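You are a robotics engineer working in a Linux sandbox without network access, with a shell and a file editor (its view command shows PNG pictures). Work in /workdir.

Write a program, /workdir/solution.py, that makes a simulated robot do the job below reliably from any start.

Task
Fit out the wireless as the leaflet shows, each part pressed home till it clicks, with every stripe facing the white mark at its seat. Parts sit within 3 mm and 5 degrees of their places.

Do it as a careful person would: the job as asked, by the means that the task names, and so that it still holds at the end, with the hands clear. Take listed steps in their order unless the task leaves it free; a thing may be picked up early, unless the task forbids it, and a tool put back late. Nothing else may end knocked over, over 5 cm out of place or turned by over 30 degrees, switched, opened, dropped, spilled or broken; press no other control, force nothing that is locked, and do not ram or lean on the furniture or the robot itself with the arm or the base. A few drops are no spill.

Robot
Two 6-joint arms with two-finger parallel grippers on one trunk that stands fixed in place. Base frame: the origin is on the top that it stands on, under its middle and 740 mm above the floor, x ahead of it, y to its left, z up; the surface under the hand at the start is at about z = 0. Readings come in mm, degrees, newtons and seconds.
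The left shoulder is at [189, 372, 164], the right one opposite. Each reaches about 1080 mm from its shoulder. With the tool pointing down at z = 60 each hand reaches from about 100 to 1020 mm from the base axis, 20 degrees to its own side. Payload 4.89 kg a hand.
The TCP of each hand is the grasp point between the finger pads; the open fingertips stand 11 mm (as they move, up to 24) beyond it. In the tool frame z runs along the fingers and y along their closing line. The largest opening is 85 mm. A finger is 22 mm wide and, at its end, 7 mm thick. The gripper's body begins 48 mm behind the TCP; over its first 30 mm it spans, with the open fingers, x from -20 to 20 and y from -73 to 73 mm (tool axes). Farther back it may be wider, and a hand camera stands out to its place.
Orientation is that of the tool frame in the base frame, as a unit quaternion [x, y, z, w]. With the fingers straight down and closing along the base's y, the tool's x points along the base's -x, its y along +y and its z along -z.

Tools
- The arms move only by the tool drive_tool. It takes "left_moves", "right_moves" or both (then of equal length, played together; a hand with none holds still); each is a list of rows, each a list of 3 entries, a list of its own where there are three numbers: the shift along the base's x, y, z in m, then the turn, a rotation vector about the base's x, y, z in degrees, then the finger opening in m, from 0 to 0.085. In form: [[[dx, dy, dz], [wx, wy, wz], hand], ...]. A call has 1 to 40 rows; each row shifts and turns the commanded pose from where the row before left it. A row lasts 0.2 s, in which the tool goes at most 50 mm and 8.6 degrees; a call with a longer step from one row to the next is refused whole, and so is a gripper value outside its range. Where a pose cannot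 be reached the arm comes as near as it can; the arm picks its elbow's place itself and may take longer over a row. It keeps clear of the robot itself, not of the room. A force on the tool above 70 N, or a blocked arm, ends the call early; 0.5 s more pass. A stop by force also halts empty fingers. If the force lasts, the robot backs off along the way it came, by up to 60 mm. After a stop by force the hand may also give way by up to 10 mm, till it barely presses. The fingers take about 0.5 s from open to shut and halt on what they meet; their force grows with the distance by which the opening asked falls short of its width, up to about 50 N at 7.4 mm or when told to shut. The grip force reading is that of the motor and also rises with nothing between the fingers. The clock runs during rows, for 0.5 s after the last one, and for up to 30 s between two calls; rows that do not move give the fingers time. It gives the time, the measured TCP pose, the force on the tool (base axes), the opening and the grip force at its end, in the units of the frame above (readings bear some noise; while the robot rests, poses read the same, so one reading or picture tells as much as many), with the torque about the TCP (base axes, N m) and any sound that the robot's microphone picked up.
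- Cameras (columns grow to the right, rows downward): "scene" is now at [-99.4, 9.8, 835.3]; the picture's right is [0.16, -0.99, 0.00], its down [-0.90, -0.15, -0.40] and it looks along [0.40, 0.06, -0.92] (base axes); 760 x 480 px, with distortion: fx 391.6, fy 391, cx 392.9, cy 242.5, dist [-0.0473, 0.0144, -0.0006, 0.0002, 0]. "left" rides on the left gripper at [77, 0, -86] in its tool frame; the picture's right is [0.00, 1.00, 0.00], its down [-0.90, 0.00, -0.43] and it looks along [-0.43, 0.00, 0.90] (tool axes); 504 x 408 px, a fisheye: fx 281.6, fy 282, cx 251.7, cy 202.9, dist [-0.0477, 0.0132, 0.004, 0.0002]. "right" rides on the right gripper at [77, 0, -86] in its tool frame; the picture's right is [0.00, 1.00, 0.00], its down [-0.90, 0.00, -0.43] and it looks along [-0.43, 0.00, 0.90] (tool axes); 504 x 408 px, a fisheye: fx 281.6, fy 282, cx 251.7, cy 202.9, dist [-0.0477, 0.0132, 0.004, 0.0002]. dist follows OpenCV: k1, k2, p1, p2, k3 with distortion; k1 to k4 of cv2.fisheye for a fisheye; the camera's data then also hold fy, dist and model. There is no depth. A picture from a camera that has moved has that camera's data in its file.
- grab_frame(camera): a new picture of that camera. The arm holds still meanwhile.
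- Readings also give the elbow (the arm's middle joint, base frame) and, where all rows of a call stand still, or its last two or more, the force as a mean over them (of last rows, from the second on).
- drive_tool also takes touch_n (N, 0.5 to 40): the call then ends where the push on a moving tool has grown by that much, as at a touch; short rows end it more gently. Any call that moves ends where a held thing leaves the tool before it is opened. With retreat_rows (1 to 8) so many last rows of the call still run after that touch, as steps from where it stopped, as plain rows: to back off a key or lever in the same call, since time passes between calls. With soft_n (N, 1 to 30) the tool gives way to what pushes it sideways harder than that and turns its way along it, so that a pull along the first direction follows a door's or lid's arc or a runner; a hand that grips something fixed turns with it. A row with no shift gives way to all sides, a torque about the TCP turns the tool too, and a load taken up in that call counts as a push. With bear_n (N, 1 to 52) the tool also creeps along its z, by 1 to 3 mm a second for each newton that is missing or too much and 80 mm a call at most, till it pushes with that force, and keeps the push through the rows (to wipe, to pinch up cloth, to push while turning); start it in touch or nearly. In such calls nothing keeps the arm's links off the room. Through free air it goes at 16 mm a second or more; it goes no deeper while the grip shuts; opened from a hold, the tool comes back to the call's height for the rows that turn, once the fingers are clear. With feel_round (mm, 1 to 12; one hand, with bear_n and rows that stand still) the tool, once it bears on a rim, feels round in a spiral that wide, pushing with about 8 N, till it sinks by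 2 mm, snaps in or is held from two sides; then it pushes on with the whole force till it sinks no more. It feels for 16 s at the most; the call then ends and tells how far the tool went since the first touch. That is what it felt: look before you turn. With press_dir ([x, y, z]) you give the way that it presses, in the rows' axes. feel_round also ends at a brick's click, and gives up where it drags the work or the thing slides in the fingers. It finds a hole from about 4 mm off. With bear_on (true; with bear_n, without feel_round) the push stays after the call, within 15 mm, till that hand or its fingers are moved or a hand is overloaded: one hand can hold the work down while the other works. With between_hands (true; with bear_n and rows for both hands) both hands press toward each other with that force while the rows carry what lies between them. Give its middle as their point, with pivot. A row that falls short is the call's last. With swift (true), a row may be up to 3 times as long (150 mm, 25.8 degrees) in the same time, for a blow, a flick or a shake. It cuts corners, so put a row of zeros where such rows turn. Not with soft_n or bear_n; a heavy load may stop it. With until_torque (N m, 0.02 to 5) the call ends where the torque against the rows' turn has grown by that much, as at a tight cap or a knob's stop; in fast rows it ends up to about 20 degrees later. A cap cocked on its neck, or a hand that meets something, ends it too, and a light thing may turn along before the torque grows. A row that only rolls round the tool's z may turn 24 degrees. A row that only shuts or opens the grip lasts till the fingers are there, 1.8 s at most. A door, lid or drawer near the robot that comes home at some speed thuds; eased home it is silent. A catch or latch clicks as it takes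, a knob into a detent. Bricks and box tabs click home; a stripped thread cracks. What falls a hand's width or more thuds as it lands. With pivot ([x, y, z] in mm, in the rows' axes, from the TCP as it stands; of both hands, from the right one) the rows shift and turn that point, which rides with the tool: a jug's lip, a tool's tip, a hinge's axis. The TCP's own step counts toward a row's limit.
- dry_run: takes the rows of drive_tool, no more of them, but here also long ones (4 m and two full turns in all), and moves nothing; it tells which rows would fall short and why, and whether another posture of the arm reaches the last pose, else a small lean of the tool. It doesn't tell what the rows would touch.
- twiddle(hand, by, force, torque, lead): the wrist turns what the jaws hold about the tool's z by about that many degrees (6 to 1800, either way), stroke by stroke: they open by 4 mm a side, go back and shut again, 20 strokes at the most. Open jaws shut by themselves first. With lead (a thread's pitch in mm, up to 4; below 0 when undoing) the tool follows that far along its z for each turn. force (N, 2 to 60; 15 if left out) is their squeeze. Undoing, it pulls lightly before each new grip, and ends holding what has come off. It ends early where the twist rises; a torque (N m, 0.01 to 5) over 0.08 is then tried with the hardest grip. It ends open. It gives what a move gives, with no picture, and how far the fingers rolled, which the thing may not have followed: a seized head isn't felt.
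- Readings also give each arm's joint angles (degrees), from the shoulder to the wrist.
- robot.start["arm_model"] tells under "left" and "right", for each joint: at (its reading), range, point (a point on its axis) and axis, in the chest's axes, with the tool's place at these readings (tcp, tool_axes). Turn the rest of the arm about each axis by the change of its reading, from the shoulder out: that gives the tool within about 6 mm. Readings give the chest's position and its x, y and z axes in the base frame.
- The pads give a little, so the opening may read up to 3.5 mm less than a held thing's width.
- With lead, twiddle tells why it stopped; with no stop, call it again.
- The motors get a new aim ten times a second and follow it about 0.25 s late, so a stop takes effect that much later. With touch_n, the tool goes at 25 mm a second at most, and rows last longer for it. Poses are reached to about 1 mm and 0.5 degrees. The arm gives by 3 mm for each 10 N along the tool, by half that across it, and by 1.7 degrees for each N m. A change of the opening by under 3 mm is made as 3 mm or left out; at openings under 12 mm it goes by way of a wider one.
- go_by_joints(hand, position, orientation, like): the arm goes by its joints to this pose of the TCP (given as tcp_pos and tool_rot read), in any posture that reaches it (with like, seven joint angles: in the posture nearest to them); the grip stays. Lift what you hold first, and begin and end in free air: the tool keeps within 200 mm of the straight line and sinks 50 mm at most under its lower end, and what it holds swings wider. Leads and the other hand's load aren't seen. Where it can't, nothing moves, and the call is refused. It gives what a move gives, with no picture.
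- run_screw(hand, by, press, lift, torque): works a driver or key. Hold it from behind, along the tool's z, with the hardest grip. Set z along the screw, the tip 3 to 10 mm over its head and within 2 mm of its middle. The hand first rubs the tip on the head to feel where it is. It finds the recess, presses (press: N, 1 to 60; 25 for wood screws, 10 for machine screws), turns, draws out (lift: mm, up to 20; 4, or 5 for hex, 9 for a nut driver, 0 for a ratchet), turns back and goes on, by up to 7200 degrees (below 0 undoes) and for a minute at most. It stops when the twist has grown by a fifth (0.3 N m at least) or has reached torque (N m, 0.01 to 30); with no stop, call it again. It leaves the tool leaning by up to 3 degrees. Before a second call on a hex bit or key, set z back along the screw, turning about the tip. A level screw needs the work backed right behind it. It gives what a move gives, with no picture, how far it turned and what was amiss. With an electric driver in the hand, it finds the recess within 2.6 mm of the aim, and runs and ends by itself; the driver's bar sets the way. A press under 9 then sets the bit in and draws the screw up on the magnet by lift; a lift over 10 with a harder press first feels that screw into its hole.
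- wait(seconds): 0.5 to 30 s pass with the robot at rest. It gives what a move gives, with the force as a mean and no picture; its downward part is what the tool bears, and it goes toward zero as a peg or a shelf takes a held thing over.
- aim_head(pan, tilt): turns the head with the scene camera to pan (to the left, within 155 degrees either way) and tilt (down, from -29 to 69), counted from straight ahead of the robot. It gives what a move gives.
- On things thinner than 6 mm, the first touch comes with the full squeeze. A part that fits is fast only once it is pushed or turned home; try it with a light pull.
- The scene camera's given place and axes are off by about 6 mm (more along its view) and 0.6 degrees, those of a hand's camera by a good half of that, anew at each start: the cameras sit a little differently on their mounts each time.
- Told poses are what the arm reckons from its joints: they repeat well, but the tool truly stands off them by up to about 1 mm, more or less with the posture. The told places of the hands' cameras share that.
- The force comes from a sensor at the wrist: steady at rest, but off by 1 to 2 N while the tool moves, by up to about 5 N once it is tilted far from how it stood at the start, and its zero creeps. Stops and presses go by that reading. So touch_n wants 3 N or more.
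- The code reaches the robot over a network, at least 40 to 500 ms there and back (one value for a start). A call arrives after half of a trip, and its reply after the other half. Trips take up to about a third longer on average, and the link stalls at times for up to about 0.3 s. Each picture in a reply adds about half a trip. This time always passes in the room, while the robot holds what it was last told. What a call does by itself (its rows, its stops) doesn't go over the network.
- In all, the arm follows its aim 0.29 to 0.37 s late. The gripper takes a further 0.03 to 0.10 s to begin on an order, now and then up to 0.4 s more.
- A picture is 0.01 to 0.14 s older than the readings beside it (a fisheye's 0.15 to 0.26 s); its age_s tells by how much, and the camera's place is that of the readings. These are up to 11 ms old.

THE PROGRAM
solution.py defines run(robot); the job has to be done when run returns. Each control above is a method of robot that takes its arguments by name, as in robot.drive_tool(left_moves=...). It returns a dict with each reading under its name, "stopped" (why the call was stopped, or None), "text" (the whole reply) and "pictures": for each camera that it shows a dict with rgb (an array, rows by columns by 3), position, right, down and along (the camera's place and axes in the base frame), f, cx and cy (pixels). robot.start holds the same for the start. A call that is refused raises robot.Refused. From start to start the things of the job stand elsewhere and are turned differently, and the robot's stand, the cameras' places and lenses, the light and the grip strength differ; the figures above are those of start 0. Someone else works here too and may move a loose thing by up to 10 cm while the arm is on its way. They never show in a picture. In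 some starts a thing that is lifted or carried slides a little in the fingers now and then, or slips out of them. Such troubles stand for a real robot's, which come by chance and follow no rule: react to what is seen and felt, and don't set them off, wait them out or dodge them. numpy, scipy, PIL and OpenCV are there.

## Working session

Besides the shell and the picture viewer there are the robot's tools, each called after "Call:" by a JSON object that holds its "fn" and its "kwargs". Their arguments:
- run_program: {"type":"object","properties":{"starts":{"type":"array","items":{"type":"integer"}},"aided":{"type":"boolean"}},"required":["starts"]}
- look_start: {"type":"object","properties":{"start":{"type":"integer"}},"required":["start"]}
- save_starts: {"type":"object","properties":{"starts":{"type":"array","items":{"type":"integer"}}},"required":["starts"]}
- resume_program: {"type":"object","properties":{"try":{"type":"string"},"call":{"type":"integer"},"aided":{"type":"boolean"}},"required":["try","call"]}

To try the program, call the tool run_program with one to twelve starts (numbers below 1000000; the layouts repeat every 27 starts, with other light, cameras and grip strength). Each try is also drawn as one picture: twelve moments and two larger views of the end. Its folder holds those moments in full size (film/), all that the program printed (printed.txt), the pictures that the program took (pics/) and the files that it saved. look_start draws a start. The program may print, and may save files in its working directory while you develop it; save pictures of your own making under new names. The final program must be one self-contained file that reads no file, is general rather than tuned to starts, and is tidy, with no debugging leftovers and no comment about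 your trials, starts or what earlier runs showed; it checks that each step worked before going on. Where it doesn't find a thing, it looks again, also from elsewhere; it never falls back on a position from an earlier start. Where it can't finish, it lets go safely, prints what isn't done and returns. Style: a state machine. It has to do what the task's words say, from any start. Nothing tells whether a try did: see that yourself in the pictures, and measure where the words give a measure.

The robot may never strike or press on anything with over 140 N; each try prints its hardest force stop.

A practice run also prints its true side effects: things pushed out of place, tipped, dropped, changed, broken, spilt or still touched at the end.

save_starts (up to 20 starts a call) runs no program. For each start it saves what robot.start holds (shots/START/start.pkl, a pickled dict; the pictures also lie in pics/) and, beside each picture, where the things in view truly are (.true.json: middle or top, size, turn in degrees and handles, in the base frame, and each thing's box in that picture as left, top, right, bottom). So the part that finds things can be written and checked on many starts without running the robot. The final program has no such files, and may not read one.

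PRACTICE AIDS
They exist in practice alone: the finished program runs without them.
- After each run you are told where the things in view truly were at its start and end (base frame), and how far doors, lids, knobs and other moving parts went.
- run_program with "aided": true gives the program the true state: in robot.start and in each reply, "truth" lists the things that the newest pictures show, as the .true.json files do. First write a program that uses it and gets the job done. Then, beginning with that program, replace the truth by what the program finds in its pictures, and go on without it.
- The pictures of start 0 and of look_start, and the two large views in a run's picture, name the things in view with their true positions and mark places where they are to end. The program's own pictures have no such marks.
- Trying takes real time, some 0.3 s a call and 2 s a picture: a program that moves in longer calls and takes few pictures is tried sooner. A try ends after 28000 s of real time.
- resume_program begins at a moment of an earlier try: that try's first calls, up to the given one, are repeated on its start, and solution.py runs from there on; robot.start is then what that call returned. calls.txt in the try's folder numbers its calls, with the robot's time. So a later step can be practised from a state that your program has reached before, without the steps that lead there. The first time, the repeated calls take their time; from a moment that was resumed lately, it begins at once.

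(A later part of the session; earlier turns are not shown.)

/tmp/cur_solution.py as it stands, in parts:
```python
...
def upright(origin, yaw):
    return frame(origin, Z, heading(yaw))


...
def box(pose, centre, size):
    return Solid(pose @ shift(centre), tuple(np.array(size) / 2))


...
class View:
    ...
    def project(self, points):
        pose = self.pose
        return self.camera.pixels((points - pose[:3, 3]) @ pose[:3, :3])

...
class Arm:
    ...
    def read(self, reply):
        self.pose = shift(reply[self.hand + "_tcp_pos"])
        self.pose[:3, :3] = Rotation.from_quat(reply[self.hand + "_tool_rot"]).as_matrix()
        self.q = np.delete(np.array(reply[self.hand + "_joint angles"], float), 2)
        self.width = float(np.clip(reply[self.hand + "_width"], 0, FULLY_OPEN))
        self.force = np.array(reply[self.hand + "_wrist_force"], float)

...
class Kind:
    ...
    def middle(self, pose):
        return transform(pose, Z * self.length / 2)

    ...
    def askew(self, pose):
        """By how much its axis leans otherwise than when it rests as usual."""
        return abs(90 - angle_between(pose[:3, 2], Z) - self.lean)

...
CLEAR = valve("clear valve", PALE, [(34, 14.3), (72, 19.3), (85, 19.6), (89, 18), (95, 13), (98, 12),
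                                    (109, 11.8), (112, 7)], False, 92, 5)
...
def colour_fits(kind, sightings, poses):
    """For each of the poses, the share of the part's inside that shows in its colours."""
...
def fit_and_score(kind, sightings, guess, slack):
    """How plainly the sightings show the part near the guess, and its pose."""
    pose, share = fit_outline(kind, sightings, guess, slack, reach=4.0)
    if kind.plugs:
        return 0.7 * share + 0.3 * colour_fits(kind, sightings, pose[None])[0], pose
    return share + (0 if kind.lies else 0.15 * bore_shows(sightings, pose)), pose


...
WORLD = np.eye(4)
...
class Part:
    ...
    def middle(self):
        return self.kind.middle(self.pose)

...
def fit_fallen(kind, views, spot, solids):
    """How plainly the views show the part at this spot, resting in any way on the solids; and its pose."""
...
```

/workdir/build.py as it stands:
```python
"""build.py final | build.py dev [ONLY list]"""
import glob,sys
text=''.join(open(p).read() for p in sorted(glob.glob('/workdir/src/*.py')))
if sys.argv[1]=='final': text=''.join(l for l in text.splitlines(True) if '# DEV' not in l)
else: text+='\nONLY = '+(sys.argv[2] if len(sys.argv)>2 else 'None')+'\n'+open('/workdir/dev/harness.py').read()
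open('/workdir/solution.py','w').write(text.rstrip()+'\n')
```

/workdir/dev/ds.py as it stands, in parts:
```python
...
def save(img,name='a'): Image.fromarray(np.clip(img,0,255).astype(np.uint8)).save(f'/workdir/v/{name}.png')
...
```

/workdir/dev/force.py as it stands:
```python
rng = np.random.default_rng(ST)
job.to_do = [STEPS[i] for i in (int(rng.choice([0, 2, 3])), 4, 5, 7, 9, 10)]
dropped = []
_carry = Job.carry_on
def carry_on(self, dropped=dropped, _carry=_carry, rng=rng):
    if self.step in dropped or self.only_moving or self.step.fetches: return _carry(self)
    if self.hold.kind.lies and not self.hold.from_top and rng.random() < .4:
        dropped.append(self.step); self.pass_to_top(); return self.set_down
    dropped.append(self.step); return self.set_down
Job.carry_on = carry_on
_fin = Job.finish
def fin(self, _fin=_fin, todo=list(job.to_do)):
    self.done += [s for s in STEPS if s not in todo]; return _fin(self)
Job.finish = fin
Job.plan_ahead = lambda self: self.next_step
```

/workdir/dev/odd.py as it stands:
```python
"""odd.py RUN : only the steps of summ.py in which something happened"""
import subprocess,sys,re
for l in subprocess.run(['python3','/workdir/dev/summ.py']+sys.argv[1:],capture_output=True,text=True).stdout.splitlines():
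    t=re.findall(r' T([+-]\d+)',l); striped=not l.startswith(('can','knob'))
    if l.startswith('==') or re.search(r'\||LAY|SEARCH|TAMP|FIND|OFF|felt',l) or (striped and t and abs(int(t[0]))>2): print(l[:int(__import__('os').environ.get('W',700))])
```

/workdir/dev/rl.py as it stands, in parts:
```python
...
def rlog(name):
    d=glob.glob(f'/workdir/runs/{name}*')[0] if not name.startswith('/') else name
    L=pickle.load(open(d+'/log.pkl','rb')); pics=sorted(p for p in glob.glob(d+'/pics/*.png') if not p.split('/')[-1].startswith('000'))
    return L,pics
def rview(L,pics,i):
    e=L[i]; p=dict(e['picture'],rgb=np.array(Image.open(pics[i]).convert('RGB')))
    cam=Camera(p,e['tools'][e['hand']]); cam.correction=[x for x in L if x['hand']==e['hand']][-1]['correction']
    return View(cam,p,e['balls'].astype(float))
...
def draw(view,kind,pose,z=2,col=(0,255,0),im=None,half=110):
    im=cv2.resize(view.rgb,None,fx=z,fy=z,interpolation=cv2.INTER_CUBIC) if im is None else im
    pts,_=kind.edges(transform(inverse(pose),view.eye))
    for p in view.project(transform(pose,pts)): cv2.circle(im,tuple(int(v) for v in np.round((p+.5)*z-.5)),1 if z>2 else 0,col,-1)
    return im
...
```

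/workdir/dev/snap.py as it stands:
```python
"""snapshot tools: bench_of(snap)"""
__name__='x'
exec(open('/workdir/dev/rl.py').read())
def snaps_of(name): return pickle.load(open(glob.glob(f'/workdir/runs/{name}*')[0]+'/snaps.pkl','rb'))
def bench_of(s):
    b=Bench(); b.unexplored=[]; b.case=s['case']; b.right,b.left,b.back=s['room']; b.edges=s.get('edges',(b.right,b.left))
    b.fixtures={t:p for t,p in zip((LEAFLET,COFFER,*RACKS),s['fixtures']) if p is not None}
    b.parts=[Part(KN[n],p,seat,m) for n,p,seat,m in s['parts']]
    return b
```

```bash
cd /workdir && grep -v "^  \(push\|sight\|refit\)\|^key\|TEXT\|^stripes" runs/034_start123/trace.txt | cut -c1-170 | head -230
```

```text
cwd /workdir/runs/034_start123
[0s cpu1 #0] start 
[3s cpu1 #0] survey 
[101s cpu9 #17] next_step red valve
[101s cpu9 #17] approach 
[113s cpu10 #18] grasp 
[124s cpu10 #19] pass_to_top 
[152s cpu11 #21] set_down 
[164s cpu11 #21] approach 
[164s cpu11 #21] search 
fallen [305. 285.  47.] -> [305. 285.  46.] 0.84 91
[215s cpu20 #28] approach 
[223s cpu21 #29] grasp 
[235s cpu22 #30] lay_down 
[249s cpu22 #30] approach 
[254s cpu22 #31] grasp 
[265s cpu23 #32] pass_to_top 
[289s cpu24 #34] measure 
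[307s cpu25 #38] come_over_seat 
[315s cpu25 #39] lower 
touch at 2.8 [-0.2  1.   1.7] 
[324s cpu25 #40] align 
[326s cpu25 #40] centre_key 
[344s cpu25 #40] press 
[354s cpu26 #40] inspect 
inspect red valve 0.91 [-0.2 -0.4  0.4] -0.4
   TRUTH [-0.   0.   0.5] yaw 0.0 tilt 0
[362s cpu26 #41] next_step clear valve
[362s cpu26 #41] approach 
[380s cpu28 #43] grasp 
[390s cpu28 #44] pass_to_top 
[415s cpu29 #46] set_down 
[424s cpu29 #46] approach 
[424s cpu29 #46] search 
fallen [343. 127.  24.] -> [344. 137.  48.] 0.25 11
fallen [547.  23.  88.] -> [544.   7.  82.] 0.33 30
[500s cpu43 #56] approach 
[500s cpu43 #56] search 
fallen [ 162. -517.   20.] -> [ 163. -518.   17.] 0.64 4
fallen [30. 34. 79.] -> [31. -7. 80.] 0.57 28
fallen [ 34. -31.  78.] -> [ 37. -32.  79.] 0.52 19
[638s cpu72 #78] approach 
[653s cpu73 #79] grasp 
[664s cpu73 #80] pass_to_top 
pass_to_top: the clear valve is not plainly seen in the hand
[683s cpu74 #82] recover 
[686s cpu74 #82] find_in_hand 
  found 0.6 2
[698s cpu76 #85] pass_to_top 
[729s cpu76 #87] measure 
[749s cpu77 #91] come_over_seat 
[760s cpu78 #92] lower 
touch at -0.1 [-0.1  0.7  0.4] 
[771s cpu78 #93] align 
[773s cpu78 #93] centre_key 
[788s cpu78 #93] press 
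[804s cpu78 #93] tamp 
[832s cpu78 #93] inspect 
inspect clear valve 0.73 [ 0.2  0.5 -0.9] -1.9
Not done: the clear valve has not clicked at V4
   TRUTH [-510.   92.  -51.] yaw -8.0 tilt 0
[840s cpu79 #94] next_step green coil
[840s cpu79 #94] approach 
[853s cpu82 #95] grasp 
[865s cpu82 #96] pass_to_top 
[892s cpu83 #98] set_down 
[906s cpu83 #98] approach 
[906s cpu83 #98] search 
fallen [306. 286.  34.] -> [306. 286.  34.] 0.69 92
[954s cpu92 #105] approach 
[963s cpu93 #106] grasp 
[974s cpu94 #107] lay_down 
[994s cpu94 #107] approach 
[999s cpu94 #108] grasp 
[1010s cpu95 #109] pass_to_top 
[1034s cpu96 #111] measure 
[1050s cpu97 #115] come_over_seat 
[1067s cpu97 #116] lower 
touch at 4.3 [0.1 0.  0.1] 
[1080s cpu97 #117] align 
[1082s cpu97 #117] centre_key 
[1091s cpu97 #117] press 
[1103s cpu97 #117] inspect 
inspect green coil 0.72 [-0.3  0.2  1.7] -1.7
   TRUTH [-0. -0.  0.] yaw -2.0 tilt 0
[1117s cpu98 #119] next_step can
[1117s cpu98 #119] approach 
[1130s cpu100 #121] grasp 
[1141s cpu100 #122] pass_to_top 
[1164s cpu100 #124] set_down 
[1178s cpu101 #124] approach 
[1178s cpu101 #124] search 
fallen [497. 173.  22.] -> [481. 180.  36.] 0.48 90
fallen [350. -40.  78.] -> [334. -58. 112.] 0.29 20
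fallen [481. 180.  36.] -> [481. 180.  36.] 0.46 89
[1262s cpu111 #137] approach 
approach: the can is not where it was
[1286s cpu113 #140] recover 
[1289s cpu113 #140] approach 
[1289s cpu113 #140] search 
fallen [489. 172.  36.] -> [480. 180.  36.] 0.47 89
fallen [124. 287.  57.] -> [129. 306.  27.] 0.2 17
search: the can was not found
[1406s cpu134 #157] recover 
[1411s cpu134 #157] approach 
[1411s cpu134 #157] search 
fallen [496. 176.  22.] -> [481. 180.  36.] 0.49 90
fallen [481. 180.  36.] -> [481. 180.  36.] 0.46 89
fallen [350. -40.  80.] -> [334. -58. 112.] 0.32 19
[1511s cpu152 #170] approach 
approach: the can is not where it was
[1527s cpu154 #173] recover 
[1529s cpu154 #173] approach 
[1529s cpu154 #173] search 
fallen [481. 179.  34.] -> [481. 179.  36.] 0.51 90
search: the can was not found
[1604s cpu173 #186] recover 
[1607s cpu173 #186] approach 
[1607s cpu173 #186] search 
fallen [494. 177.  22.] -> [480. 180.  37.] 0.55 90
[1655s cpu184 #193] approach 
[1684s cpu186 #195] grasp 
[1695s cpu187 #196] lay_down 
[1710s cpu187 #196] approach 
[1723s cpu189 #198] grasp 
[1734s cpu189 #199] pass_to_top 
[1759s cpu190 #201] measure 
[1773s cpu191 #204] come_over_seat 
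[1779s cpu191 #205] lower 
touch at 2.0 [-0.9  0.6  0.1] 
[1792s cpu191 #206] align 
[1792s cpu191 #206] press 
[1802s cpu191 #206] inspect 
inspect can 0.85 [0.2 1.2 0.5] 0.0
   TRUTH [-0.  -0.   0.5] yaw 160.0 tilt 0
[1812s cpu192 #208] next_step dial
[1812s cpu192 #208] approach 
[1819s cpu192 #209] grasp 
[1830s cpu193 #210] set_down 
[1847s cpu193 #210] approach 
[1847s cpu193 #210] search 
fallen [481. 179.  11.] -> [480. 179.  11.] 0.68 2
[1896s cpu200 #217] approach 
[1911s cpu201 #218] grasp 
[1911s cpu201 #218] approach 
[1916s cpu202 #219] grasp 
[1928s cpu202 #220] come_over_seat 
[1932s cpu203 #221] lower 
touch at 9.7 [-1.8  0.9 -1.5] 
touch at 2.0 [-2.  -0.1  0.8] 
[1946s cpu203 #222] align 
[1948s cpu203 #222] turn_dial 
skirt 3.1 [-0.2  0.4  3.6] 
align 1.8
align 0.1
[1956s cpu203 #224] press 
[1965s cpu203 #224] inspect 
inspect dial 0.95 [ 0.3 -0.6  4.8] 0.3
   TRUTH [ 0.  -0.   0.5] yaw 0.0 tilt 0
[1968s cpu203 #225] next_step knob
[1968s cpu203 #225] approach 
[1975s cpu204 #226] grasp 
[1986s cpu205 #227] set_down 
[2000s cpu205 #227] approach 
[2000s cpu205 #227] search 
fallen [481. 144.   9.] -> [480. 144.   7.] 0.94 3
[2050s cpu211 #234] approach 
[2061s cpu211 #235] grasp 
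[2072s cpu211 #236] come_over_seat 
[2078s cpu212 #237] lower 
touch at 8.5 [-1.8  0.6 -0.9] 
touch at 0.5 [-1.5  1.3  0.4] 
[2092s cpu212 #238] align 
[2092s cpu212 #238] press 
[2104s cpu212 #238] inspect 
inspect knob 1.0 [ 0.4 -0.2  0.1] 0.0
   TRUTH [-0. -1.  0.] yaw 84.0 tilt 0
[2108s cpu212 #239] next_step 
[2108s cpu212 #239] finish 
```

```bash
cd /workdir && cat src/i_bench.py; for s in 118 121 122; do grep "fallen\|not \|Not" runs/034_start$s/trace.txt | cut -c1-150; echo; done
```

```text
# ---------------------------------------------------------------- the bench

WHOLE_BENCH, WITHIN_REACH = (-45, 790, -900, 900), (-45, 700, -900, 900)
WORLD = np.eye(4)
RACK_TOP = 22.0
BACK_BESIDE = 490.0  # how far ahead the arms may go beside the bench, where nothing is known of the room


def rack(count):
    """A rack with so many holes; its frame stands at one of the middle ones."""
    holes = (np.arange(count) - 1) * 60.0
    inside, rims, spare = (np.concatenate([ring(radius, 6, (x, 0)) for x in xs]) for radius, xs in
                           ((6, holes), (15, holes), (4, [holes[0] - 60, holes[-1] + 60])))
    top = border(count * 30 - 8, 20) + [holes.mean(), 0]
    pattern = [(inside, DARK, 1.0), (rims, DARK, -0.8), (spare, DARK, -0.2), (top, "rack", 0.2), (top, WOODEN, 0.1)]
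    return Fixture(pattern, RACK_TOP, np.arange(0, 180, 4.0),
                   lambda pose: [box(pose, [holes.mean(), 0, RACK_TOP / 2], [count * 60 - 5, 50, RACK_TOP])])


def leaflet_solids(pose):
    board = pose @ shift([0, -96, 0]) @ turn(X * -27)
    return [box(board, [0, 48, 150], [424, 100, 300]), box(pose, [0, 0, 0], [424, 196, 12])]


@dataclass(eq=False)
class Fixture:
    """A thing on the bench that is to be left alone."""
    pattern: list
    height: float  # at which it is mapped
    yaws: np.ndarray
    solids: callable


LEAFLET = Fixture([(patch((-200, 200), (-90, -50), 13), PALE + " black", 0.3),
                   (patch((-205, 205), (-93, -93), 10), PALE, 0.5), (patch((-205, 205), (-108, -102), 6), PALE, -0.5),
                   (np.concatenate([patch((x, x), (-92, -72)) for x in (-204, 204)]), PALE, 0.3),
                   (np.concatenate([patch((x, x), (-92, -72)) for x in (-222, 222)]), WOODEN, 0.3)],
                  2.0, np.arange(-130, -49, 4.0), leaflet_solids)
COFFER = Fixture([(patch((-62, 62), (-37, 37), 12), "red brown", 1.0), (border(80, 55), "red", -0.6)],
                 55.0, np.arange(0, 180, 10.0), lambda pose: [box(pose, [0, 0, 35], [160, 110, 70])])
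RACKS = [rack(4), rack(3)]
FIXTURES = [[LEAFLET], [COFFER], RACKS]


def case_solids(pose):
    return ([box(pose, [0, 0, PLATE / 2], [318, 188, PLATE])]
            + [cylinder(pose @ shift([x, y, 0]), PLATE, SOCKET_TOP, 19) for x, y in SOCKETS]
            + [cylinder(pose @ shift([x, y, 0]), PLATE, 66, 5) for x, y in SHAFTS])


@dataclass(eq=False)
class Part:
    kind: Kind
    pose: np.ndarray = None  # where it was last seen to rest; None while it is held or lost
    seat: np.ndarray = None  # its pose in the case's frame, once it is seated
    mouth_known: bool = False  # whether the foot of a can's pose is surely its open end

    @property
    def middle(self):
        return self.kind.middle(self.pose)

    @property
    def mouth_unknown(self):
        return self.kind is CAN and not self.mouth_known

    @property
    def toppled(self):
        return self.pose is not None and self.kind.askew(self.pose) > 40

    @property
    def astray(self):
        """Whether it has toppled, or rests on some other thing."""
        if self.pose is None:
            return False
        usual = self.kind.resting(*self.kind.place_of(self.pose))
        return self.kind.askew(self.pose) > 15 or self.middle[2] > self.kind.middle(usual)[2] + 5

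    def distance(self, point):
        return 150.0 if self.pose is None else np.linalg.norm(self.middle - point)

    def seen_at(self, pose):
        self.mouth_known &= self.distance(self.kind.middle(pose)) < 25
        turned = self.mouth_known and pose[:3, 2] @ self.pose[:3, 2] < 0
        self.pose = self.kind.end_for_end(pose) if turned else pose

    def shows_in(self, view, least=FAINTLY):
        """Whether the view shows it where it was last seen."""
        return fit_and_score(self.kind, [(view, WORLD)], self.pose, (2, 2, 2, 3, 3))[0] > least


class Bench:
    """What is known of the bench and the things on it."""

    def __init__(self):
        self.right, self.left, self.back = -540.0, 540.0, 680.0
        self.edges = (self.right, self.left)
        self.unexplored = [box(WORLD, [670, 0, 135], [400, 3000, 270]), box(WORLD, [0, 0, 0], [3000, 3000, 140])]
        self.case, self.fixtures, self.parts, self.beyond = None, {}, [], []

    def make_room_for(self, balls):
        """Widens the room so that it holds these balls, which are known to stand free."""
        low, high = bounds(balls)
        self.right, self.left = min(self.right, low[1] - 16), max(self.left, high[1] + 16)
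        self.back = max(self.back, high[0] + 16)

    def tall_things(self):
        """The boxes that may hide a part."""
        case = [] if self.case is None else case_solids(self.case)[:1]
        return case + [thing.solids(pose)[0] for thing, pose in self.fixtures.items() if thing not in RACKS]

    def things(self, but=()):
        solids = [] if self.case is None else case_solids(self.case)
        for thing, pose in self.fixtures.items():
            solids += thing.solids(pose)
        for part in self.parts:
            pose = part.pose if part.seat is None else self.case @ part.seat
            if pose is not None and part not in but:
                solids += part.kind.solids(pose)
        return solids

    def walls(self):
        """The bench's top first, then the bounds of the room."""
        centres = [[0, 0, -2000], [0, self.right - 2000, 0], [0, self.left + 2000, 0], [self.back + 2000, 0, 0]]
        centres += [[BACK_BESIDE + 2000, edge + 2000 * np.sign(edge), 0] for edge in self.edges]
        return [box(WORLD, centre, [4000] * 3) for centre in centres]

    def solids(self, but=()):
        return self.walls() + self.unexplored + self.things(but)

    def find_edges(self, chart):
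        """Widens the room to the sides as far as the chart shows the wooden top."""
        front = (chart.cells[0, :, 0] > 150) & (chart.cells[0, :, 0] < 520)
        seen = chart.seen[:, front].sum(1)
        wooden = chart.layer("wood rack")[:, front].sum(1) / np.maximum(seen, 1)
        gain = np.cumsum(np.where(seen > 10, wooden - 0.45, -0.2))
        ys = chart.cells[:, 0, 1]
        right, left = ys[np.argmin(np.where(ys < 0, gain, np.inf))], ys[np.argmax(np.where(ys > 0, gain, -np.inf))]
        self.edges = (min(self.edges[0], right + 10), max(self.edges[1], left - 10))
        self.right, self.left = min(self.right, self.edges[0]), max(self.left, self.edges[1])
        self.beyond = [box(WORLD, [0, y, 0], [4000, 2000, 1000]) for y in (right - 985, left + 985)]

    def find_fixtures(self, views, things):
        """Finds the things in their order; the racks, which look alike, in the order that fits both best."""
        self.fixtures = {}
        for alike in things:
            chart = Map(views, alike[0].height, WHOLE_BENCH, 4, self.tall_things())
            if alike == [LEAFLET]:
                self.find_edges(chart)
            else:
                chart.erase(self.things() + self.beyond, 1.0)
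            tries = [list(locate(copy.deepcopy(chart), order)) for order in itertools.permutations(alike)]
            for _, thing, pose in max(tries, key=lambda found: sum(each[0] for each in found)):
                self.fixtures[thing] = pose

    def find_parts(self, views, area, wanted, blank=()):
        """Sets the poses of those of the wanted parts that the views show, the plainest first, and returns them."""
        wanted, found = [part for part in wanted if not part.astray], []
        chart = Map(views, 18.0, area, 2.5, self.tall_things())
        chart.erase(self.things(but=wanted) + TRUNK + self.beyond + list(blank), 1.0)

        def look_for(kind):
            hints = [part.pose for part in wanted if part.kind is kind and part.pose is not None]
            return search(kind, chart, views, hints)

        best = {kind: look_for(kind) for kind in {part.kind for part in wanted}}
        while wanted:
            kind = max(best, key=lambda kind: best[kind][0] * (1.0 if kind.lies else 0.6))
            score, pose = best.pop(kind)
            middle = kind.middle(pose)
            part = min((part for part in wanted if part.kind is kind), key=lambda part: part.distance(middle))
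            wanted.remove(part)
            if score > (0.7 if part.distance(middle) < 25 or part.pose is None else 0.95):
                part.seen_at(pose)
                found.append(part)
                chart.erase([cylinder(pose, 0, kind.length, kind.radius)], 3.0)
            for other in {part.kind for part in wanted}:
                if other is kind or np.linalg.norm(other.middle(best[other][1]) - middle) < 75:
                    best[other] = look_for(other)
        return found

    def loose_parts(self):
        return [part for part in self.parts if part.seat is None]

    def find_parts_near(self, view, point, reach=150.0, blank=()):
        wanted = [part for part in self.loose_parts() if part.distance(point) <= reach]
        wanted = [part for part in wanted if part.pose is None or part.distance(point) < 5 or view.shows(part.middle)]
        strays = [part for part in wanted if part.astray and part.shows_in(view)]
        return strays + self.find_parts([view], area_round(point, reach), wanted, blank)


def area_round(point, reach):
    return point[0] - reach, min(point[0] + reach, WITHIN_REACH[1]), point[1] - reach, point[1] + reach


def locate(chart, things):
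    """The score, the thing and its pose for each of the things that the chart shows; each is then erased from it."""
    for thing in things:
        score, (x, y, yaw) = chart.best(thing.pattern, 8 if thing in RACKS else 12, thing.yaws)
        if score > 0.5:
            pose = upright([x, y, 0], yaw)
            chart.erase(thing.solids(pose), 1.0)
            yield score, thing, pose


def search(kind, chart, views, hints):
    """The best score for this kind of part, by its colours and its outline, and the pose that has it.

    The hints are poses at which such a part was seen before.
    """
    def judge(guess, trust, colour_score=None):
        near = best_views(views, transform(guess, [0 * Z, Z * kind.length]), 2)
        pose, share = fit_resting(kind, near, guess)
        if colour_score is None:
            colour_score = chart.scores(kind.pattern, np.array([kind.place_of(pose)]))[0]
        score = colour_score + trust * share * (colour_score > 0.15)
        if kind in (GREY, CLEAR) and shows_anode(near[0], pose) != (kind is CLEAR):
            score -= 0.5
        if kind is KNOB:
            score -= 1 - share  # a rack's hole has its colour, but not its outline
        if kind is DIAL:
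            pose, contrast = dial_turned(near[0], pose)
            score += min(contrast, 0.4) - 0.15
        return score, pose

    yaws = np.arange(0, 360, 12.0) if kind.lies or kind.striped else np.array([0, 15.0])
    fits, tried = [judge(hint, 0.8) for hint in hints], []
    while len(tried) < 3:
        score, place = chart.best(kind.pattern, 7, yaws, but=tried)
        fits.append(judge(kind.resting(*place), 0.5, score) if score > 0.3 else (score, kind.resting(*place)))
        tried.append(place)
        if score + 0.4 < max(fit[0] for fit in fits) or score < 0.45:
            break
    return max(fits, key=lambda fit: fit[0])


def best_views(views, points, count):
    """The views that show the points best: from near by and from above."""
    def flaw(view):
        sight = view.eye - points.mean(0)
        return np.linalg.norm(sight) + 4 * angle_between(sight, Z) + 1000 * np.mean(~view.shows(points))

    return sorted(views, key=flaw)[:count]
fallen [ 480. -444.   17.] -> [ 480. -444.   18.] 0.77 0
grasp: the clear valve is not plainly seen in the hand
fallen [ 517. -386.   15.] -> [ 517. -387.   17.] 0.74 5
fallen [383. 256.  22.] -> [381. 259.  24.] 0.44 2
fallen [380. 262.  22.] -> [379. 262.  23.] 0.66 0
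fallen [ 154. -272.   11.] -> [ 154. -272.   11.] 0.63 3
fallen [498. 355.   9.] -> [498. 355.   8.] 0.91 0

fallen [ 582. -329.   15.] -> [ 583. -330.   16.] 0.92 0
fallen [ 496. -423.   19.] -> [ 496. -422.   19.] 0.71 1
fallen [474. 379.  15.] -> [475. 380.  16.] 0.79 5
fallen [375. 163.  22.] -> [375. 162.  23.] 0.83 1
fallen [ 444. -416.   11.] -> [ 444. -416.   11.] 0.64 3
fallen [375. 180.   9.] -> [374. 180.   8.] 0.99 2

fallen [480. 426.  52.] -> [480. 426.  51.] 0.73 86
grasp: the clear valve is not plainly seen in the hand
grasp: the green coil is not plainly seen in the hand
fallen [ 427. -335.   22.] -> [ 427. -336.   23.] 0.65 1
fallen [ 271. -380.   11.] -> [ 271. -380.   11.] 0.64 6
fallen [ 446. -345.    9.] -> [ 446. -346.    7.] 0.87 3
```

```bash
cd /workdir && cat dev/refall.py; cat > /tmp/t/st.py <<'E'
exec(open('/workdir/dev/rl.py').read())
L,pics=rlog('034_start123')
print([(i,e['state']) for i,e in enumerate(L)][44:58])
V=[rview(L,pics,i) for i in range(46,50)]
floor=[box(WORLD,[0,0,-2000],[4000]*3)]
for spot in ([480,285,20],[484,280,20],[474,292,20]):
    sc,p=fit_fallen(CLEAR,V,np.array(spot,float),floor); print(sc,CLEAR.middle(p),CLEAR.askew(p))
p=upright([480,285,0],0); S=[(v,WORLD) for v in V]
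print(fit_and_score(CLEAR,S,p,(5,5,6,7,7))[0], colour_fits(CLEAR,S,p[None]))
ims=[]
for v in V:
    im=draw(v,CLEAR,p,2); c=(v.project(np.array([[480,285,50.]]))[0]*2).astype(int); im=np.pad(im,((200,200),(200,200),(0,0))); ims.append(im[c[1]:c[1]+400,c[0]:c[0]+400])
Image.fromarray(np.hstack(ims)).save('/workdir/v/a.png')
E
python3 /tmp/t/st.py
```

```text
"""refall.py RUN.. : the rough stage of find_fallen again, on the searches after drops"""
_r=__import__('sys').argv[1:]
exec(open('/workdir/dev/snap.py').read())
import os
for d in sorted(sum([glob.glob(f'/workdir/runs/{a}*') for a in _r],[])):
  L,pics=rlog(d)
  for s in pickle.load(open(d+'/snaps.pkl','rb')):
    if 'FORCED' not in s['why'] and 'slipped' not in s['why']: continue
    b=bench_of(s); part=b.parts[s['part']]; k=part.kind; n=s['n']
    if os.environ.get('K') and k.name not in os.environ['K']: continue
    idx=list(itertools.takewhile(lambda i:L[i]['state']=='search',range(n,n+7))); vs=[rview(L,pics,i) for i in idx]
    at=k.middle(L[n-1]['tools'][s['hold'][0]]@s['hold'][1]) if 0 else k.middle(s['arms'][HANDS.index(s['hold'][0])][0]@s['hold'][1])
    b.find_parts_near(vs[0],at,230); things=b.things(but=[part])+TRUNK; solids=b.walls()[:1]+things; t0=time.process_time()
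    sp=([] if part.pose is None else [part.middle])+list(itertools.islice(colour_spots(k,vs[:4],area_round(at,230),things+b.beyond),7))
    fits=sorted([fit_fallen(k,vs[:4],x,solids) for x in sp],key=lambda f:-f[0]); out=[]
    ts=[t for i in idx for t in L[i]['truth'] if t['name']==tname(k)]
    for sc,p in fits[:3]:
        t=min(ts,key=lambda t:np.linalg.norm(t['centre']-k.middle(p))); e=np.linalg.norm(t['centre']-k.middle(p))
        out.append(f"{sc:.2f} e{e:.0f}"+(f" tilt {angle_between(p[:3,2],Z):.0f}/{t['tilt']}" if e<15 else ''))
    sc,p=fit_fallen(k,vs,k.middle(fits[0][1]),solids)
    print(d[-7:],n,k.name[:6],out,'close',round(sc,2),round(angle_between(p[:3,2],Z)),f'{time.process_time()-t0:.0f}s',flush=True)
[(44, 'pass_to_top'), (45, 'pass_to_top'), (46, 'search'), (47, 'search'), (48, 'search'), (49, 'search'), (50, 'search'), (51, 'search'), (52, 'search'), (53, 'search'), (54, 'search'), (55, 'search'), (56, 'search'), (57, 'search')]
0.2662271278515095 [508.82 277.11  24.26] 15.07664765174789
0.2615732389602108 [488.86 312.9   27.53] 15.900779437036633
0.2949648465362249 [469.04 311.09  25.27] 17.067552840122914
0.4483108741358707 [0.2]
```

View /workdir/v/a.png

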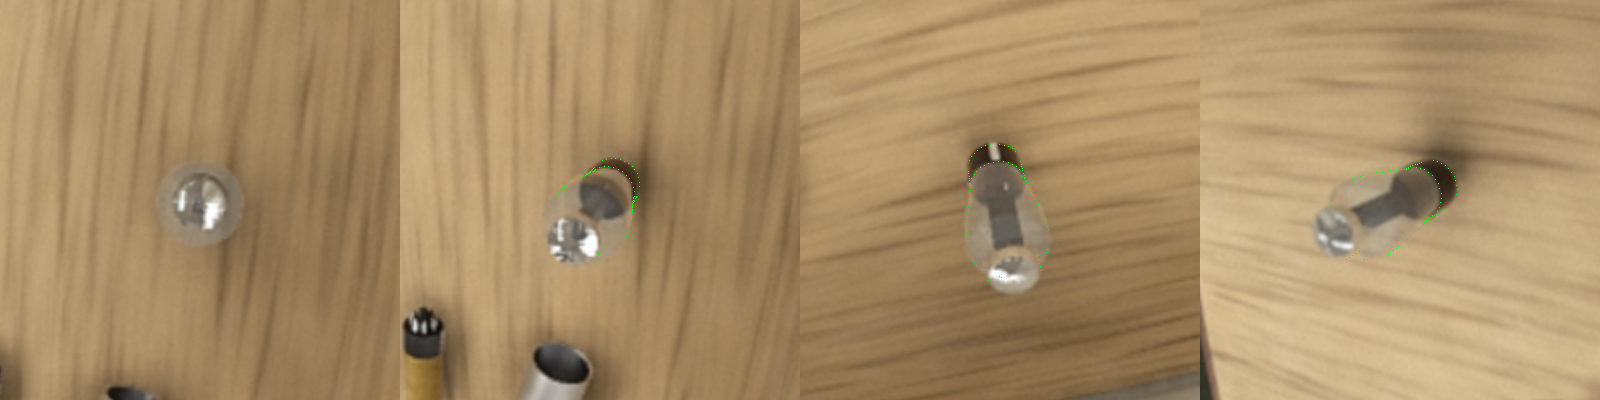

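```bash
cd /workdir && mv dev/force.py dev/force_setdown.txt && rm -rf runs/034_start118/pics runs/034_start121/pics runs/034_start122/pics; df -h /workdir | tail -1; python3 build.py dev
```

```text
/dev/vda        252G  7.8G   74G  10% /
```

Call:
{"fn": "run_program", "kwargs": {"starts": [118,124,125,126,127,128,129,130], "aided": true}}

```text
start 118: the program ran to its end; ended at 1423 s after 632 calls; force stops 0; side effects: none; picture: runs/035_start118/film.png
truly, at the start (base frame, mm): wireless case middle [336.0, 35.0, 33.0], turned -90.0 degrees; red valve middle [378.0, 346.0, 15.0], turned 103.0 degrees; gold valve middle [188.0, 300.0, 15.0], turned 46.0 degrees; grey valve middle [168.0, 244.0, 18.0], turned 107.0 degrees; clear valve middle [450.0, -178.0, 19.0], turned -83.0 degrees; blue valve middle [198.0, -132.0, 17.0], turned -179.0 degrees; green coil middle [488.0, 298.0, 15.0], turned 99.0 degrees; screening can middle [377.0, 262.0, 22.0], turned 29.0 degrees; orange coil middle [506.0, -298.0, 15.0], turned -151.0 degrees; screening can middle [343.0, -186.0, 22.0], turned -178.0 degrees; fluted knob middle [499.0, 355.0, 9.0], turned 107.0 degrees; fluted knob middle [376.0, -285.0, 9.0], turned 77.0 degrees; tuning dial middle [153.0, -272.0, 11.0], turned -7.0 degrees; coffer lid middle [645.0, -425.0, 59.0], turned to -0.0 degrees (shut 0.0, open 100.0); wireless leaflet middle [630.0, 30.0, 133.0], turned -90.0 degrees; spares coffer middle [646.0, -425.0, 28.0], turned -84.0 degrees
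truly, at the end (base frame, mm): wireless case middle [335.0, 35.0, 33.0], turned -90.0 degrees; red valve middle [387.0, 156.0, 97.0], turned -90.0 degrees; gold valve middle [387.0, 96.0, 101.0], turned -90.0 degrees; grey valve middle [387.0, 36.0, 104.0], turned -90.0 degrees; clear valve middle [388.0, -24.0, 107.0], turned -89.0 degrees; blue valve middle [388.0, -84.0, 102.0], turned -89.0 degrees; screening can middle [295.0, 155.0, 88.0], turned 0.0 degrees; screening can middle [296.0, -85.0, 88.0], turned 150.0 degrees; fluted knob middle [290.0, 95.0, 63.0], turned 1.0 degrees; fluted knob middle [291.0, -25.0, 63.0], turned 118.0 degrees; tuning dial middle [295.0, 35.0, 65.0], turned -88.0 degrees; wireless leaflet middle [630.0, 30.0, 133.0], turned -90.0 degrees
truly, parts that move: coffer lid turns from 0 (shut) to 100 (open) degrees: -0 at the start, -0 to -0 on the way, -0 at the end
end 1423.0 cpu 68 MB 239

start 124: the program ran to its end; ended at 1205 s after 578 calls; force stops 0; side effects: none; picture: runs/035_start124/film.png
truly, at the start (base frame, mm): wireless case middle [286.0, -115.0, 33.0], turned -90.0 degrees; red valve middle [277.0, 369.0, 15.0], turned 100.0 degrees; gold valve middle [149.0, 60.0, 15.0], turned -75.0 degrees; grey valve middle [11.0, 194.0, 18.0], turned 156.0 degrees; clear valve middle [452.0, -514.0, 19.0], turned 113.0 degrees; blue valve middle [256.0, -585.0, 17.0], turned -104.0 degrees; green coil middle [437.0, -36.0, 15.0], turned 60.0 degrees; screening can middle [50.0, 266.0, 22.0], turned -13.0 degrees; orange coil middle [331.0, -445.0, 15.0], turned 113.0 degrees; screening can middle [405.0, -339.0, 22.0], turned 52.0 degrees; fluted knob middle [393.0, 223.0, 9.0], turned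 -15.0 degrees; fluted knob middle [348.0, -630.0, 9.0], turned 148.0 degrees; tuning dial middle [58.0, -177.0, 11.0], turned -126.0 degrees; coffer lid middle [595.0, -575.0, 59.0], turned to -0.0 degrees (shut 0.0, open 100.0); spares coffer middle [596.0, -575.0, 28.0], turned -84.0 degrees; wireless leaflet middle [575.0, -115.0, 133.0], turned -90.0 degrees
truly, at the end (base frame, mm): wireless case middle [286.0, -115.0, 33.0], turned -90.0 degrees; red valve middle [338.0, 5.0, 97.0], turned -90.0 degrees; gold valve middle [338.0, -55.0, 101.0], turned -89.0 degrees; grey valve middle [338.0, -115.0, 104.0], turned -90.0 degrees; clear valve middle [338.0, -175.0, 107.0], turned -90.0 degrees; blue valve middle [338.0, -235.0, 102.0], turned -89.0 degrees; screening can middle [246.0, 5.0, 88.0], turned -129.0 degrees; screening can middle [246.0, -235.0, 88.0], turned -29.0 degrees; fluted knob middle [241.0, -55.0, 63.0], turned -103.0 degrees; fluted knob middle [241.0, -175.0, 63.0], turned -141.0 degrees; tuning dial middle [246.0, -115.0, 65.0], turned -91.0 degrees; wireless leaflet middle [575.0, -115.0, 133.0], turned -90.0 degrees; long valve rack middle [216.0, 200.0, 11.0], turned -90.0 degrees
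truly, parts that move: coffer lid turns from 0 (shut) to 100 (open) degrees: -0 at the start, -0 to -0 on the way, -0 at the end
end 1204.5 cpu 60 MB 244

start 125: the program ran to its end; ended at 1306 s after 604 calls; force stops 0; side effects: none; picture: runs/035_start125/film.png
truly, at the start (base frame, mm): wireless case middle [336.0, -65.0, 33.0], turned -90.0 degrees; red valve middle [130.0, 17.0, 15.0], turned -104.0 degrees; gold valve middle [491.0, 95.0, 15.0], turned 36.0 degrees; grey valve middle [442.0, 281.0, 18.0], turned -84.0 degrees; clear valve middle [467.0, -489.0, 19.0], turned -105.0 degrees; blue valve middle [498.0, -56.0, 17.0], turned 21.0 degrees; green coil middle [141.0, -48.0, 16.0], turned 25.0 degrees; screening can middle [133.0, 156.0, 22.0], turned -118.0 degrees; orange coil middle [504.0, -368.0, 15.0], turned 162.0 degrees; screening can middle [377.0, -295.0, 22.0], turned 31.0 degrees; fluted knob middle [398.0, 181.0, 9.0], turned -97.0 degrees; fluted knob middle [213.0, -487.0, 9.0], turned 10.0 degrees; tuning dial middle [106.0, -246.0, 11.0], turned 155.0 degrees; coffer lid middle [645.0, -525.0, 59.0], turned to -0.0 degrees (shut 0.0, open 100.0); wireless leaflet middle [625.0, -65.0, 133.0], turned -90.0 degrees; spares coffer middle [646.0, -525.0, 28.0], turned -84.0 degrees
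truly, at the end (base frame, mm): wireless case middle [336.0, -65.0, 33.0], turned -90.0 degrees; red valve middle [388.0, 55.0, 97.0], turned -90.0 degrees; gold valve middle [388.0, -5.0, 101.0], turned -90.0 degrees; grey valve middle [388.0, -65.0, 104.0], turned -90.0 degrees; clear valve middle [388.0, -125.0, 107.0], turned -90.0 degrees; blue valve middle [388.0, -185.0, 102.0], turned -90.0 degrees; screening can middle [296.0, 55.0, 88.0], turned -60.0 degrees; screening can middle [296.0, -185.0, 88.0], turned -31.0 degrees; fluted knob middle [291.0, -5.0, 63.0], turned -129.0 degrees; fluted knob middle [291.0, -125.0, 63.0], turned -125.0 degrees; tuning dial middle [296.0, -65.0, 65.0], turned -90.0 degrees; wireless leaflet middle [625.0, -65.0, 133.0], turned -90.0 degrees; short valve rack middle [266.0, -365.0, 11.0], turned -90.0 degrees
truly, parts that move: coffer lid turns from 0 (shut) to 100 (open) degrees: -0 at the start, -0 to -0 on the way, -0 at the end
end 1306.4 cpu 61 MB 244

start 126: the program ran to its end; ended at 1223 s after 607 calls; force stops 0; side effects: none; picture: runs/035_start126/film.png
truly, at the start (base frame, mm): wireless case middle [261.0, -31.0, 33.0], turned 9.0 degrees; red valve middle [444.0, 117.0, 15.0], turned -138.0 degrees; gold valve middle [414.0, 367.0, 15.0], turned 143.0 degrees; grey valve middle [463.0, 226.0, 18.0], turned 28.0 degrees; clear valve middle [338.0, -197.0, 19.0], turned 28.0 degrees; blue valve middle [477.0, -472.0, 17.0], turned -169.0 degrees; green coil middle [115.0, 151.0, 15.0], turned 8.0 degrees; screening can middle [376.0, 229.0, 22.0], turned 179.0 degrees; orange coil middle [136.0, -238.0, 15.0], turned -141.0 degrees; screening can middle [456.0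, -243.0, 22.0], turned -111.0 degrees; fluted knob middle [454.0, 291.0, 9.0], turned -35.0 degrees; fluted knob middle [409.0, -369.0, 9.0], turned -28.0 degrees; tuning dial middle [548.0, -304.0, 11.0], turned 46.0 degrees; wireless leaflet middle [618.0, 38.0, 133.0], turned -94.0 degrees; coffer lid middle [645.0, -475.0, 59.0], turned to -0.0 degrees (shut 0.0, open 100.0); short valve rack middle [266.0, -315.0, 11.0], turned -90.0 degrees
truly, at the end (base frame, mm): wireless case middle [261.0, -31.0, 33.0], turned 10.0 degrees; red valve middle [134.0, 1.0, 97.0], turned 10.0 degrees; gold valve middle [193.0, 10.0, 101.0], turned 10.0 degrees; grey valve middle [252.0, 20.0, 104.0], turned 10.0 degrees; clear valve middle [312.0, 30.0, 107.0], turned 10.0 degrees; blue valve middle [371.0, 40.0, 102.0], turned 10.0 degrees; screening can middle [386.0, -51.0, 88.0], turned -11.0 degrees; screening can middle [149.0, -90.0, 88.0], turned -14.0 degrees; fluted knob middle [328.0, -65.0, 63.0], turned -89.0 degrees; fluted knob middle [209.0, -85.0, 63.0], turned 54.0 degrees; tuning dial middle [268.0, -70.0, 65.0], turned 10.0 degrees; wireless leaflet middle [618.0, 38.0, 133.0], turned -94.0 degrees
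truly, parts that move: coffer lid turns from 0 (shut) to 100 (open) degrees: -0 at the start, -0 to -0 on the way, -0 at the end
end 1222.7 cpu 67 MB 246

start 127: the program ran to its end; ended at 1346 s after 609 calls; force stops 0; side effects: none; picture: runs/035_start127/film.png
truly, at the start (base frame, mm): wireless case middle [336.0, -65.0, 33.0], turned -90.0 degrees; red valve middle [469.0, 29.0, 15.0], turned -45.0 degrees; gold valve middle [174.0, -95.0, 15.0], turned 141.0 degrees; grey valve middle [188.0, 167.0, 18.0], turned 74.0 degrees; clear valve middle [285.0, -499.0, 19.0], turned 0.0 degrees; blue valve middle [473.0, -158.0, 17.0], turned -147.0 degrees; green coil middle [465.0, 195.0, 15.0], turned 7.0 degrees; screening can middle [359.0, 164.0, 22.0], turned -30.0 degrees; orange coil middle [160.0, -253.0, 15.0], turned -118.0 degrees; screening can middle [474.0, -54.0, 22.0], turned -9.0 degrees; fluted knob middle [407.0, 356.0, 9.0], turned 154.0 degrees; fluted knob middle [102.0, -96.0, 9.0], turned 150.0 degrees; tuning dial middle [446.0, -274.0, 11.0], turned -40.0 degrees; coffer lid middle [645.0, -525.0, 59.0], turned to -0.0 degrees (shut 0.0, open 100.0); spares coffer middle [646.0, -525.0, 28.0], turned -84.0 degrees; wireless leaflet middle [629.0, -58.0, 133.0], turned -91.0 degrees
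truly, at the end (base frame, mm): wireless case middle [336.0, -65.0, 33.0], turned -90.0 degrees; red valve middle [388.0, 55.0, 97.0], turned -90.0 degrees; gold valve middle [388.0, -5.0, 101.0], turned -90.0 degrees; grey valve middle [388.0, -65.0, 104.0], turned -89.0 degrees; clear valve middle [388.0, -125.0, 107.0], turned -91.0 degrees; blue valve middle [388.0, -185.0, 102.0], turned -90.0 degrees; screening can middle [296.0, 55.0, 88.0], turned -10.0 degrees; screening can middle [296.0, -185.0, 88.0], turned 140.0 degrees; fluted knob middle [291.0, -125.0, 63.0], turned 89.0 degrees; fluted knob middle [291.0, -5.0, 63.0], turned -142.0 degrees; tuning dial middle [296.0, -65.0, 65.0], turned -90.0 degrees; short valve rack middle [265.0, -364.0, 11.0], turned -90.0 degrees; wireless leaflet middle [629.0, -58.0, 133.0], turned -91.0 degrees
truly, parts that move: coffer lid turns from 0 (shut) to 100 (open) degrees: -0 at the start, -0 to -0 on the way, -0 at the end
end 1346.2 cpu 65 MB 250

start 128: the program ran to its end; ended at 1373 s after 630 calls; force stops 0; side effects: none; picture: runs/035_start128/film.png
truly, at the start (base frame, mm): wireless case middle [347.0, -155.0, 33.0], turned -87.0 degrees; red valve middle [160.0, 272.0, 15.0], turned -72.0 degrees; gold valve middle [173.0, -35.0, 15.0], turned -125.0 degrees; grey valve middle [182.0, 144.0, 18.0], turned 143.0 degrees; clear valve middle [382.0, -553.0, 19.0], turned 17.0 degrees; blue valve middle [324.0, -378.0, 17.0], turned 19.0 degrees; green coil middle [185.0, -226.0, 15.0], turned -150.0 degrees; screening can middle [205.0, 321.0, 22.0], turned -40.0 degrees; orange coil middle [499.0, -458.0, 15.0], turned -38.0 degrees; screening can middle [419.0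, -453.0, 22.0], turned 65.0 degrees; fluted knob middle [176.0, 65.0, 9.0], turned -110.0 degrees; fluted knob middle [212.0, -622.0, 9.0], turned 128.0 degrees; tuning dial middle [416.0, -375.0, 11.0], turned -177.0 degrees; coffer lid middle [646.0, -625.0, 59.0], turned to -0.0 degrees (shut 0.0, open 100.0); wireless leaflet middle [579.0, -128.0, 133.0], turned -86.0 degrees; spares coffer middle [646.0, -625.0, 28.0], turned -84.0 degrees
truly, at the end (base frame, mm): wireless case middle [346.0, -156.0, 33.0], turned -87.0 degrees; red valve middle [392.0, -33.0, 97.0], turned -87.0 degrees; gold valve middle [395.0, -93.0, 101.0], turned -88.0 degrees; grey valve middle [398.0, -153.0, 104.0], turned -87.0 degrees; clear valve middle [402.0, -213.0, 107.0], turned -87.0 degrees; blue valve middle [405.0, -273.0, 102.0], turned -88.0 degrees; screening can middle [300.0, -38.0, 88.0], turned -7.0 degrees; screening can middle [313.0, -278.0, 88.0], turned -47.0 degrees; fluted knob middle [298.0, -98.0, 63.0], turned -82.0 degrees; fluted knob middle [305.0, -218.0, 63.0], turned 48.0 degrees; tuning dial middle [307.0, -158.0, 65.0], turned -87.0 degrees; wireless leaflet middle [579.0, -128.0, 133.0], turned -86.0 degrees; short valve rack middle [266.0, -465.0, 11.0], turned -90.0 degrees
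truly, parts that move: coffer lid turns from 0 (shut) to 100 (open) degrees: -0 at the start, -0 to -0 on the way, -0 at the end
end 1372.6 cpu 68 MB 227

start 129: the program ran to its end; ended at 1211 s after 598 calls; force stops 0; side effects: none; picture: runs/035_start129/film.png
truly, at the start (base frame, mm): wireless case middle [346.0, -28.0, 33.0], turned 88.0 degrees; red valve middle [330.0, 407.0, 15.0], turned 11.0 degrees; gold valve middle [441.0, 238.0, 15.0], turned -98.0 degrees; grey valve middle [199.0, 390.0, 18.0], turned -157.0 degrees; clear valve middle [371.0, -285.0, 19.0], turned 173.0 degrees; blue valve middle [190.0, -75.0, 17.0], turned 164.0 degrees; green coil middle [482.0, 111.0, 15.0], turned 170.0 degrees; screening can middle [134.0, 138.0, 22.0], turned 0.0 degrees; orange coil middle [125.0, -183.0, 15.0], turned -119.0 degrees; screening can middle [495.0, -282.0, 22.0], turned 128.0 degrees; fluted knob middle [419.0, 320.0, 9.0], turned 153.0 degrees; fluted knob middle [490.0, -56.0, 9.0], turned -58.0 degrees; tuning dial middle [401.0, -467.0, 11.0], turned -29.0 degrees; wireless leaflet middle [630.0, -8.0, 133.0], turned -90.0 degrees; coffer lid middle [645.0, -475.0, 59.0], turned to -0.0 degrees (shut 0.0, open 100.0); spares coffer middle [646.0, -475.0, 28.0], turned -84.0 degrees
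truly, at the end (base frame, mm): wireless case middle [346.0, -28.0, 33.0], turned 88.0 degrees; red valve middle [291.0, -146.0, 97.0], turned 89.0 degrees; gold valve middle [292.0, -86.0, 101.0], turned 88.0 degrees; grey valve middle [294.0, -26.0, 104.0], turned 89.0 degrees; clear valve middle [296.0, 34.0, 107.0], turned 88.0 degrees; blue valve middle [297.0, 93.0, 102.0], turned 90.0 degrees; screening can middle [389.0, 91.0, 88.0], turned -22.0 degrees; screening can middle [383.0, -149.0, 88.0], turned 99.0 degrees; fluted knob middle [393.0, 31.0, 63.0], turned 102.0 degrees; fluted knob middle [389.0, -89.0, 63.0], turned -88.0 degrees; tuning dial middle [386.0, -29.0, 65.0], turned 88.0 degrees; wireless leaflet middle [630.0, -8.0, 133.0], turned -90.0 degrees
truly, parts that move: coffer lid turns from 0 (shut) to 100 (open) degrees: -0 at the start, -0 to -0 on the way, -0 at the end
end 1210.8 cpu 61 MB 245

start 130: the program ran to its end; ended at 1234 s after 594 calls; force stops 0; side effects: none; picture: runs/035_start130/film.png
truly, at the start (base frame, mm): wireless case middle [316.0, 80.0, 33.0], turned -175.0 degrees; red valve middle [486.0, 280.0, 15.0], turned 43.0 degrees; gold valve middle [247.0, 526.0, 15.0], turned -160.0 degrees; grey valve middle [344.0, 273.0, 18.0], turned -6.0 degrees; clear valve middle [451.0, -179.0, 19.0], turned 147.0 degrees; blue valve middle [259.0, -397.0, 17.0], turned -57.0 degrees; green coil middle [428.0, 310.0, 15.0], turned 179.0 degrees; screening can middle [81.0, 156.0, 22.0], turned 123.0 degrees; orange coil middle [374.0, -225.0, 15.0], turned 49.0 degrees; screening can middle [308.0, -87.0, 22.0], turned -146.0 degrees; fluted knob middle [355.0, 357.0, 9.0], turned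 96.0 degrees; fluted knob middle [369.0, -306.0, 9.0], turned 7.0 degrees; tuning dial middle [493.0, -293.0, 11.0], turned 0.0 degrees; wireless leaflet middle [625.0, 35.0, 133.0], turned -90.0 degrees; long valve rack middle [266.0, 350.0, 11.0], turned -90.0 degrees
truly, at the end (base frame, mm): wireless case middle [316.0, 80.0, 33.0], turned -175.0 degrees; red valve middle [440.0, 39.0, 97.0], turned -175.0 degrees; gold valve middle [381.0, 33.0, 101.0], turned -175.0 degrees; grey valve middle [321.0, 28.0, 104.0], turned -174.0 degrees; clear valve middle [261.0, 23.0, 107.0], turned -175.0 degrees; blue valve middle [201.0, 18.0, 102.0], turned -174.0 degrees; screening can middle [193.0, 109.0, 88.0], turned -6.0 degrees; orange coil middle [193.0, 109.0, 84.0], turned -175.0 degrees; screening can middle [432.0, 130.0, 88.0], turned 5.0 degrees; fluted knob middle [372.0, 130.0, 63.0], turned 92.0 degrees; fluted knob middle [253.0, 120.0, 63.0], turned 40.0 degrees; tuning dial middle [313.0, 120.0, 65.0], turned -175.0 degrees; wireless leaflet middle [625.0, 35.0, 133.0], turned -90.0 degrees; long valve rack middle [266.0, 350.0, 11.0], turned -90.0 degrees
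truly, parts that move: coffer lid turns from 0 (shut) to 100 (open) degrees: -0 at the start, -0 to -0 on the way, -0 at the end
end 1233.9 cpu 66 MB 243
```

```bash
cd /workdir && python3 dev/odd.py 035 | cut -c1-220
```

```text
== 035_start118
red va #17 s h18.9 h18.9 felt 15.9 [1.2 5. ] |#27 feel_round: the red valve does not go in| v0.48 s h14.3 h14.3 felt 10.8 [2.7 4.1] s h13.1 h13.1 felt 1.1 [-0.9 0.2] K-0.4 F30.4 i-0.1 T+0
clear  #73 r0.49 |#75 pass_to_top: the clear valve is not plainly seen in the hand| FIND_IN_HAND |#77 found 0.56 2| r0.54 s h4.8 h4.8 K-1.4 F24.3 i-0.6 T+1
== 035_start124
green  #73 s h11.3 h11.2 felt 2.1 [0.9 3.5] K-2.4 F32.2 i0.6 T+1
dial   #117 SEARCH h1.8 sk 2.9 [-0.4 0.2 3.2] a0.4 F38.6 i-1.2 T-1
== 035_start125
blue v #51 s h12.7 h12.7 felt 0.6 [-2. -0.4] K0.3 F20.9 i0.4 T+0
green  #74 s h4.4 K-2.0 TAMP F18.3 i1.2 T+1
knob   #130 h9.4 h2.1 TAMP F35.9 i0.0 T-35
== 035_start126
clear  #62 r0.53 |#65 pass_to_top: the clear valve is not plainly seen in the hand| FIND_IN_HAND |#67 found 0.76 2| v0.54 s h14.4 h14.4 felt 3.8 [1.7 1. ] K-0.6 F24.7 i1.3 T+1
can    #101 LAY_DOWN h1.8 F27.1 i0.0/0.56 T-24
knob   #133 h3.7 TAMP F32. i0.0 T+44
== 035_start127
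clear  #62 |#63 STOP stopped in row 5 (left hand): the held thing left the tool; the commanded pose is now the measured one 584.9| |#63 grasp: a part slipped out of the left hand| SEARCH |#63 fallen [ 475. -475.   18.] -
can    #103 h9.6 h9.6 felt -4.4 [ 0.2 -1. ] F29.1 i0.0 T+80
== 035_start128
blue v #49 r0.29 |#51 pass_to_top: the blue valve is not plainly seen in the hand| FIND_IN_HAND |#53 found 0.85 105| |#56 pass_to_top: the hands can't meet| LAY_DOWN s h13.5 h13.5 felt 1.0 [-4.8 -0.6] K0.8 F24.9 i-0.2 T-
green  #78 r0.53 |#80 pass_to_top: the green coil is not plainly seen in the hand| FIND_IN_HAND |#82 found 0.79 1| s h18.8 h18.8 felt 6.3 [-1.5 -0. ] K1.7 F26.4 i-0.1 T+0
== 035_start129
clear  #62 r0.51 FIND_IN_HAND |#65 found 0.6 2| s h1.9 K-1.9 F25.8 i0.5 T+0
can    #100 |#104 SHORT left hand out of reach, approached as far as the arm can: row 6 (row 6: the arm would meet the other arm; short by| h1.9 F14.9 i0.0 T+11
can    #112 v0.54 h14.3 h14.3 felt 0.8 [ 1.4 -0.6] F25.2 i0.0 T-110
== 035_start130
orange #84 s0.82 |#88 measure: the orange coil's stripe was not made out| s h4.1 K0.1 F41.3 i-1.1 T+0
```

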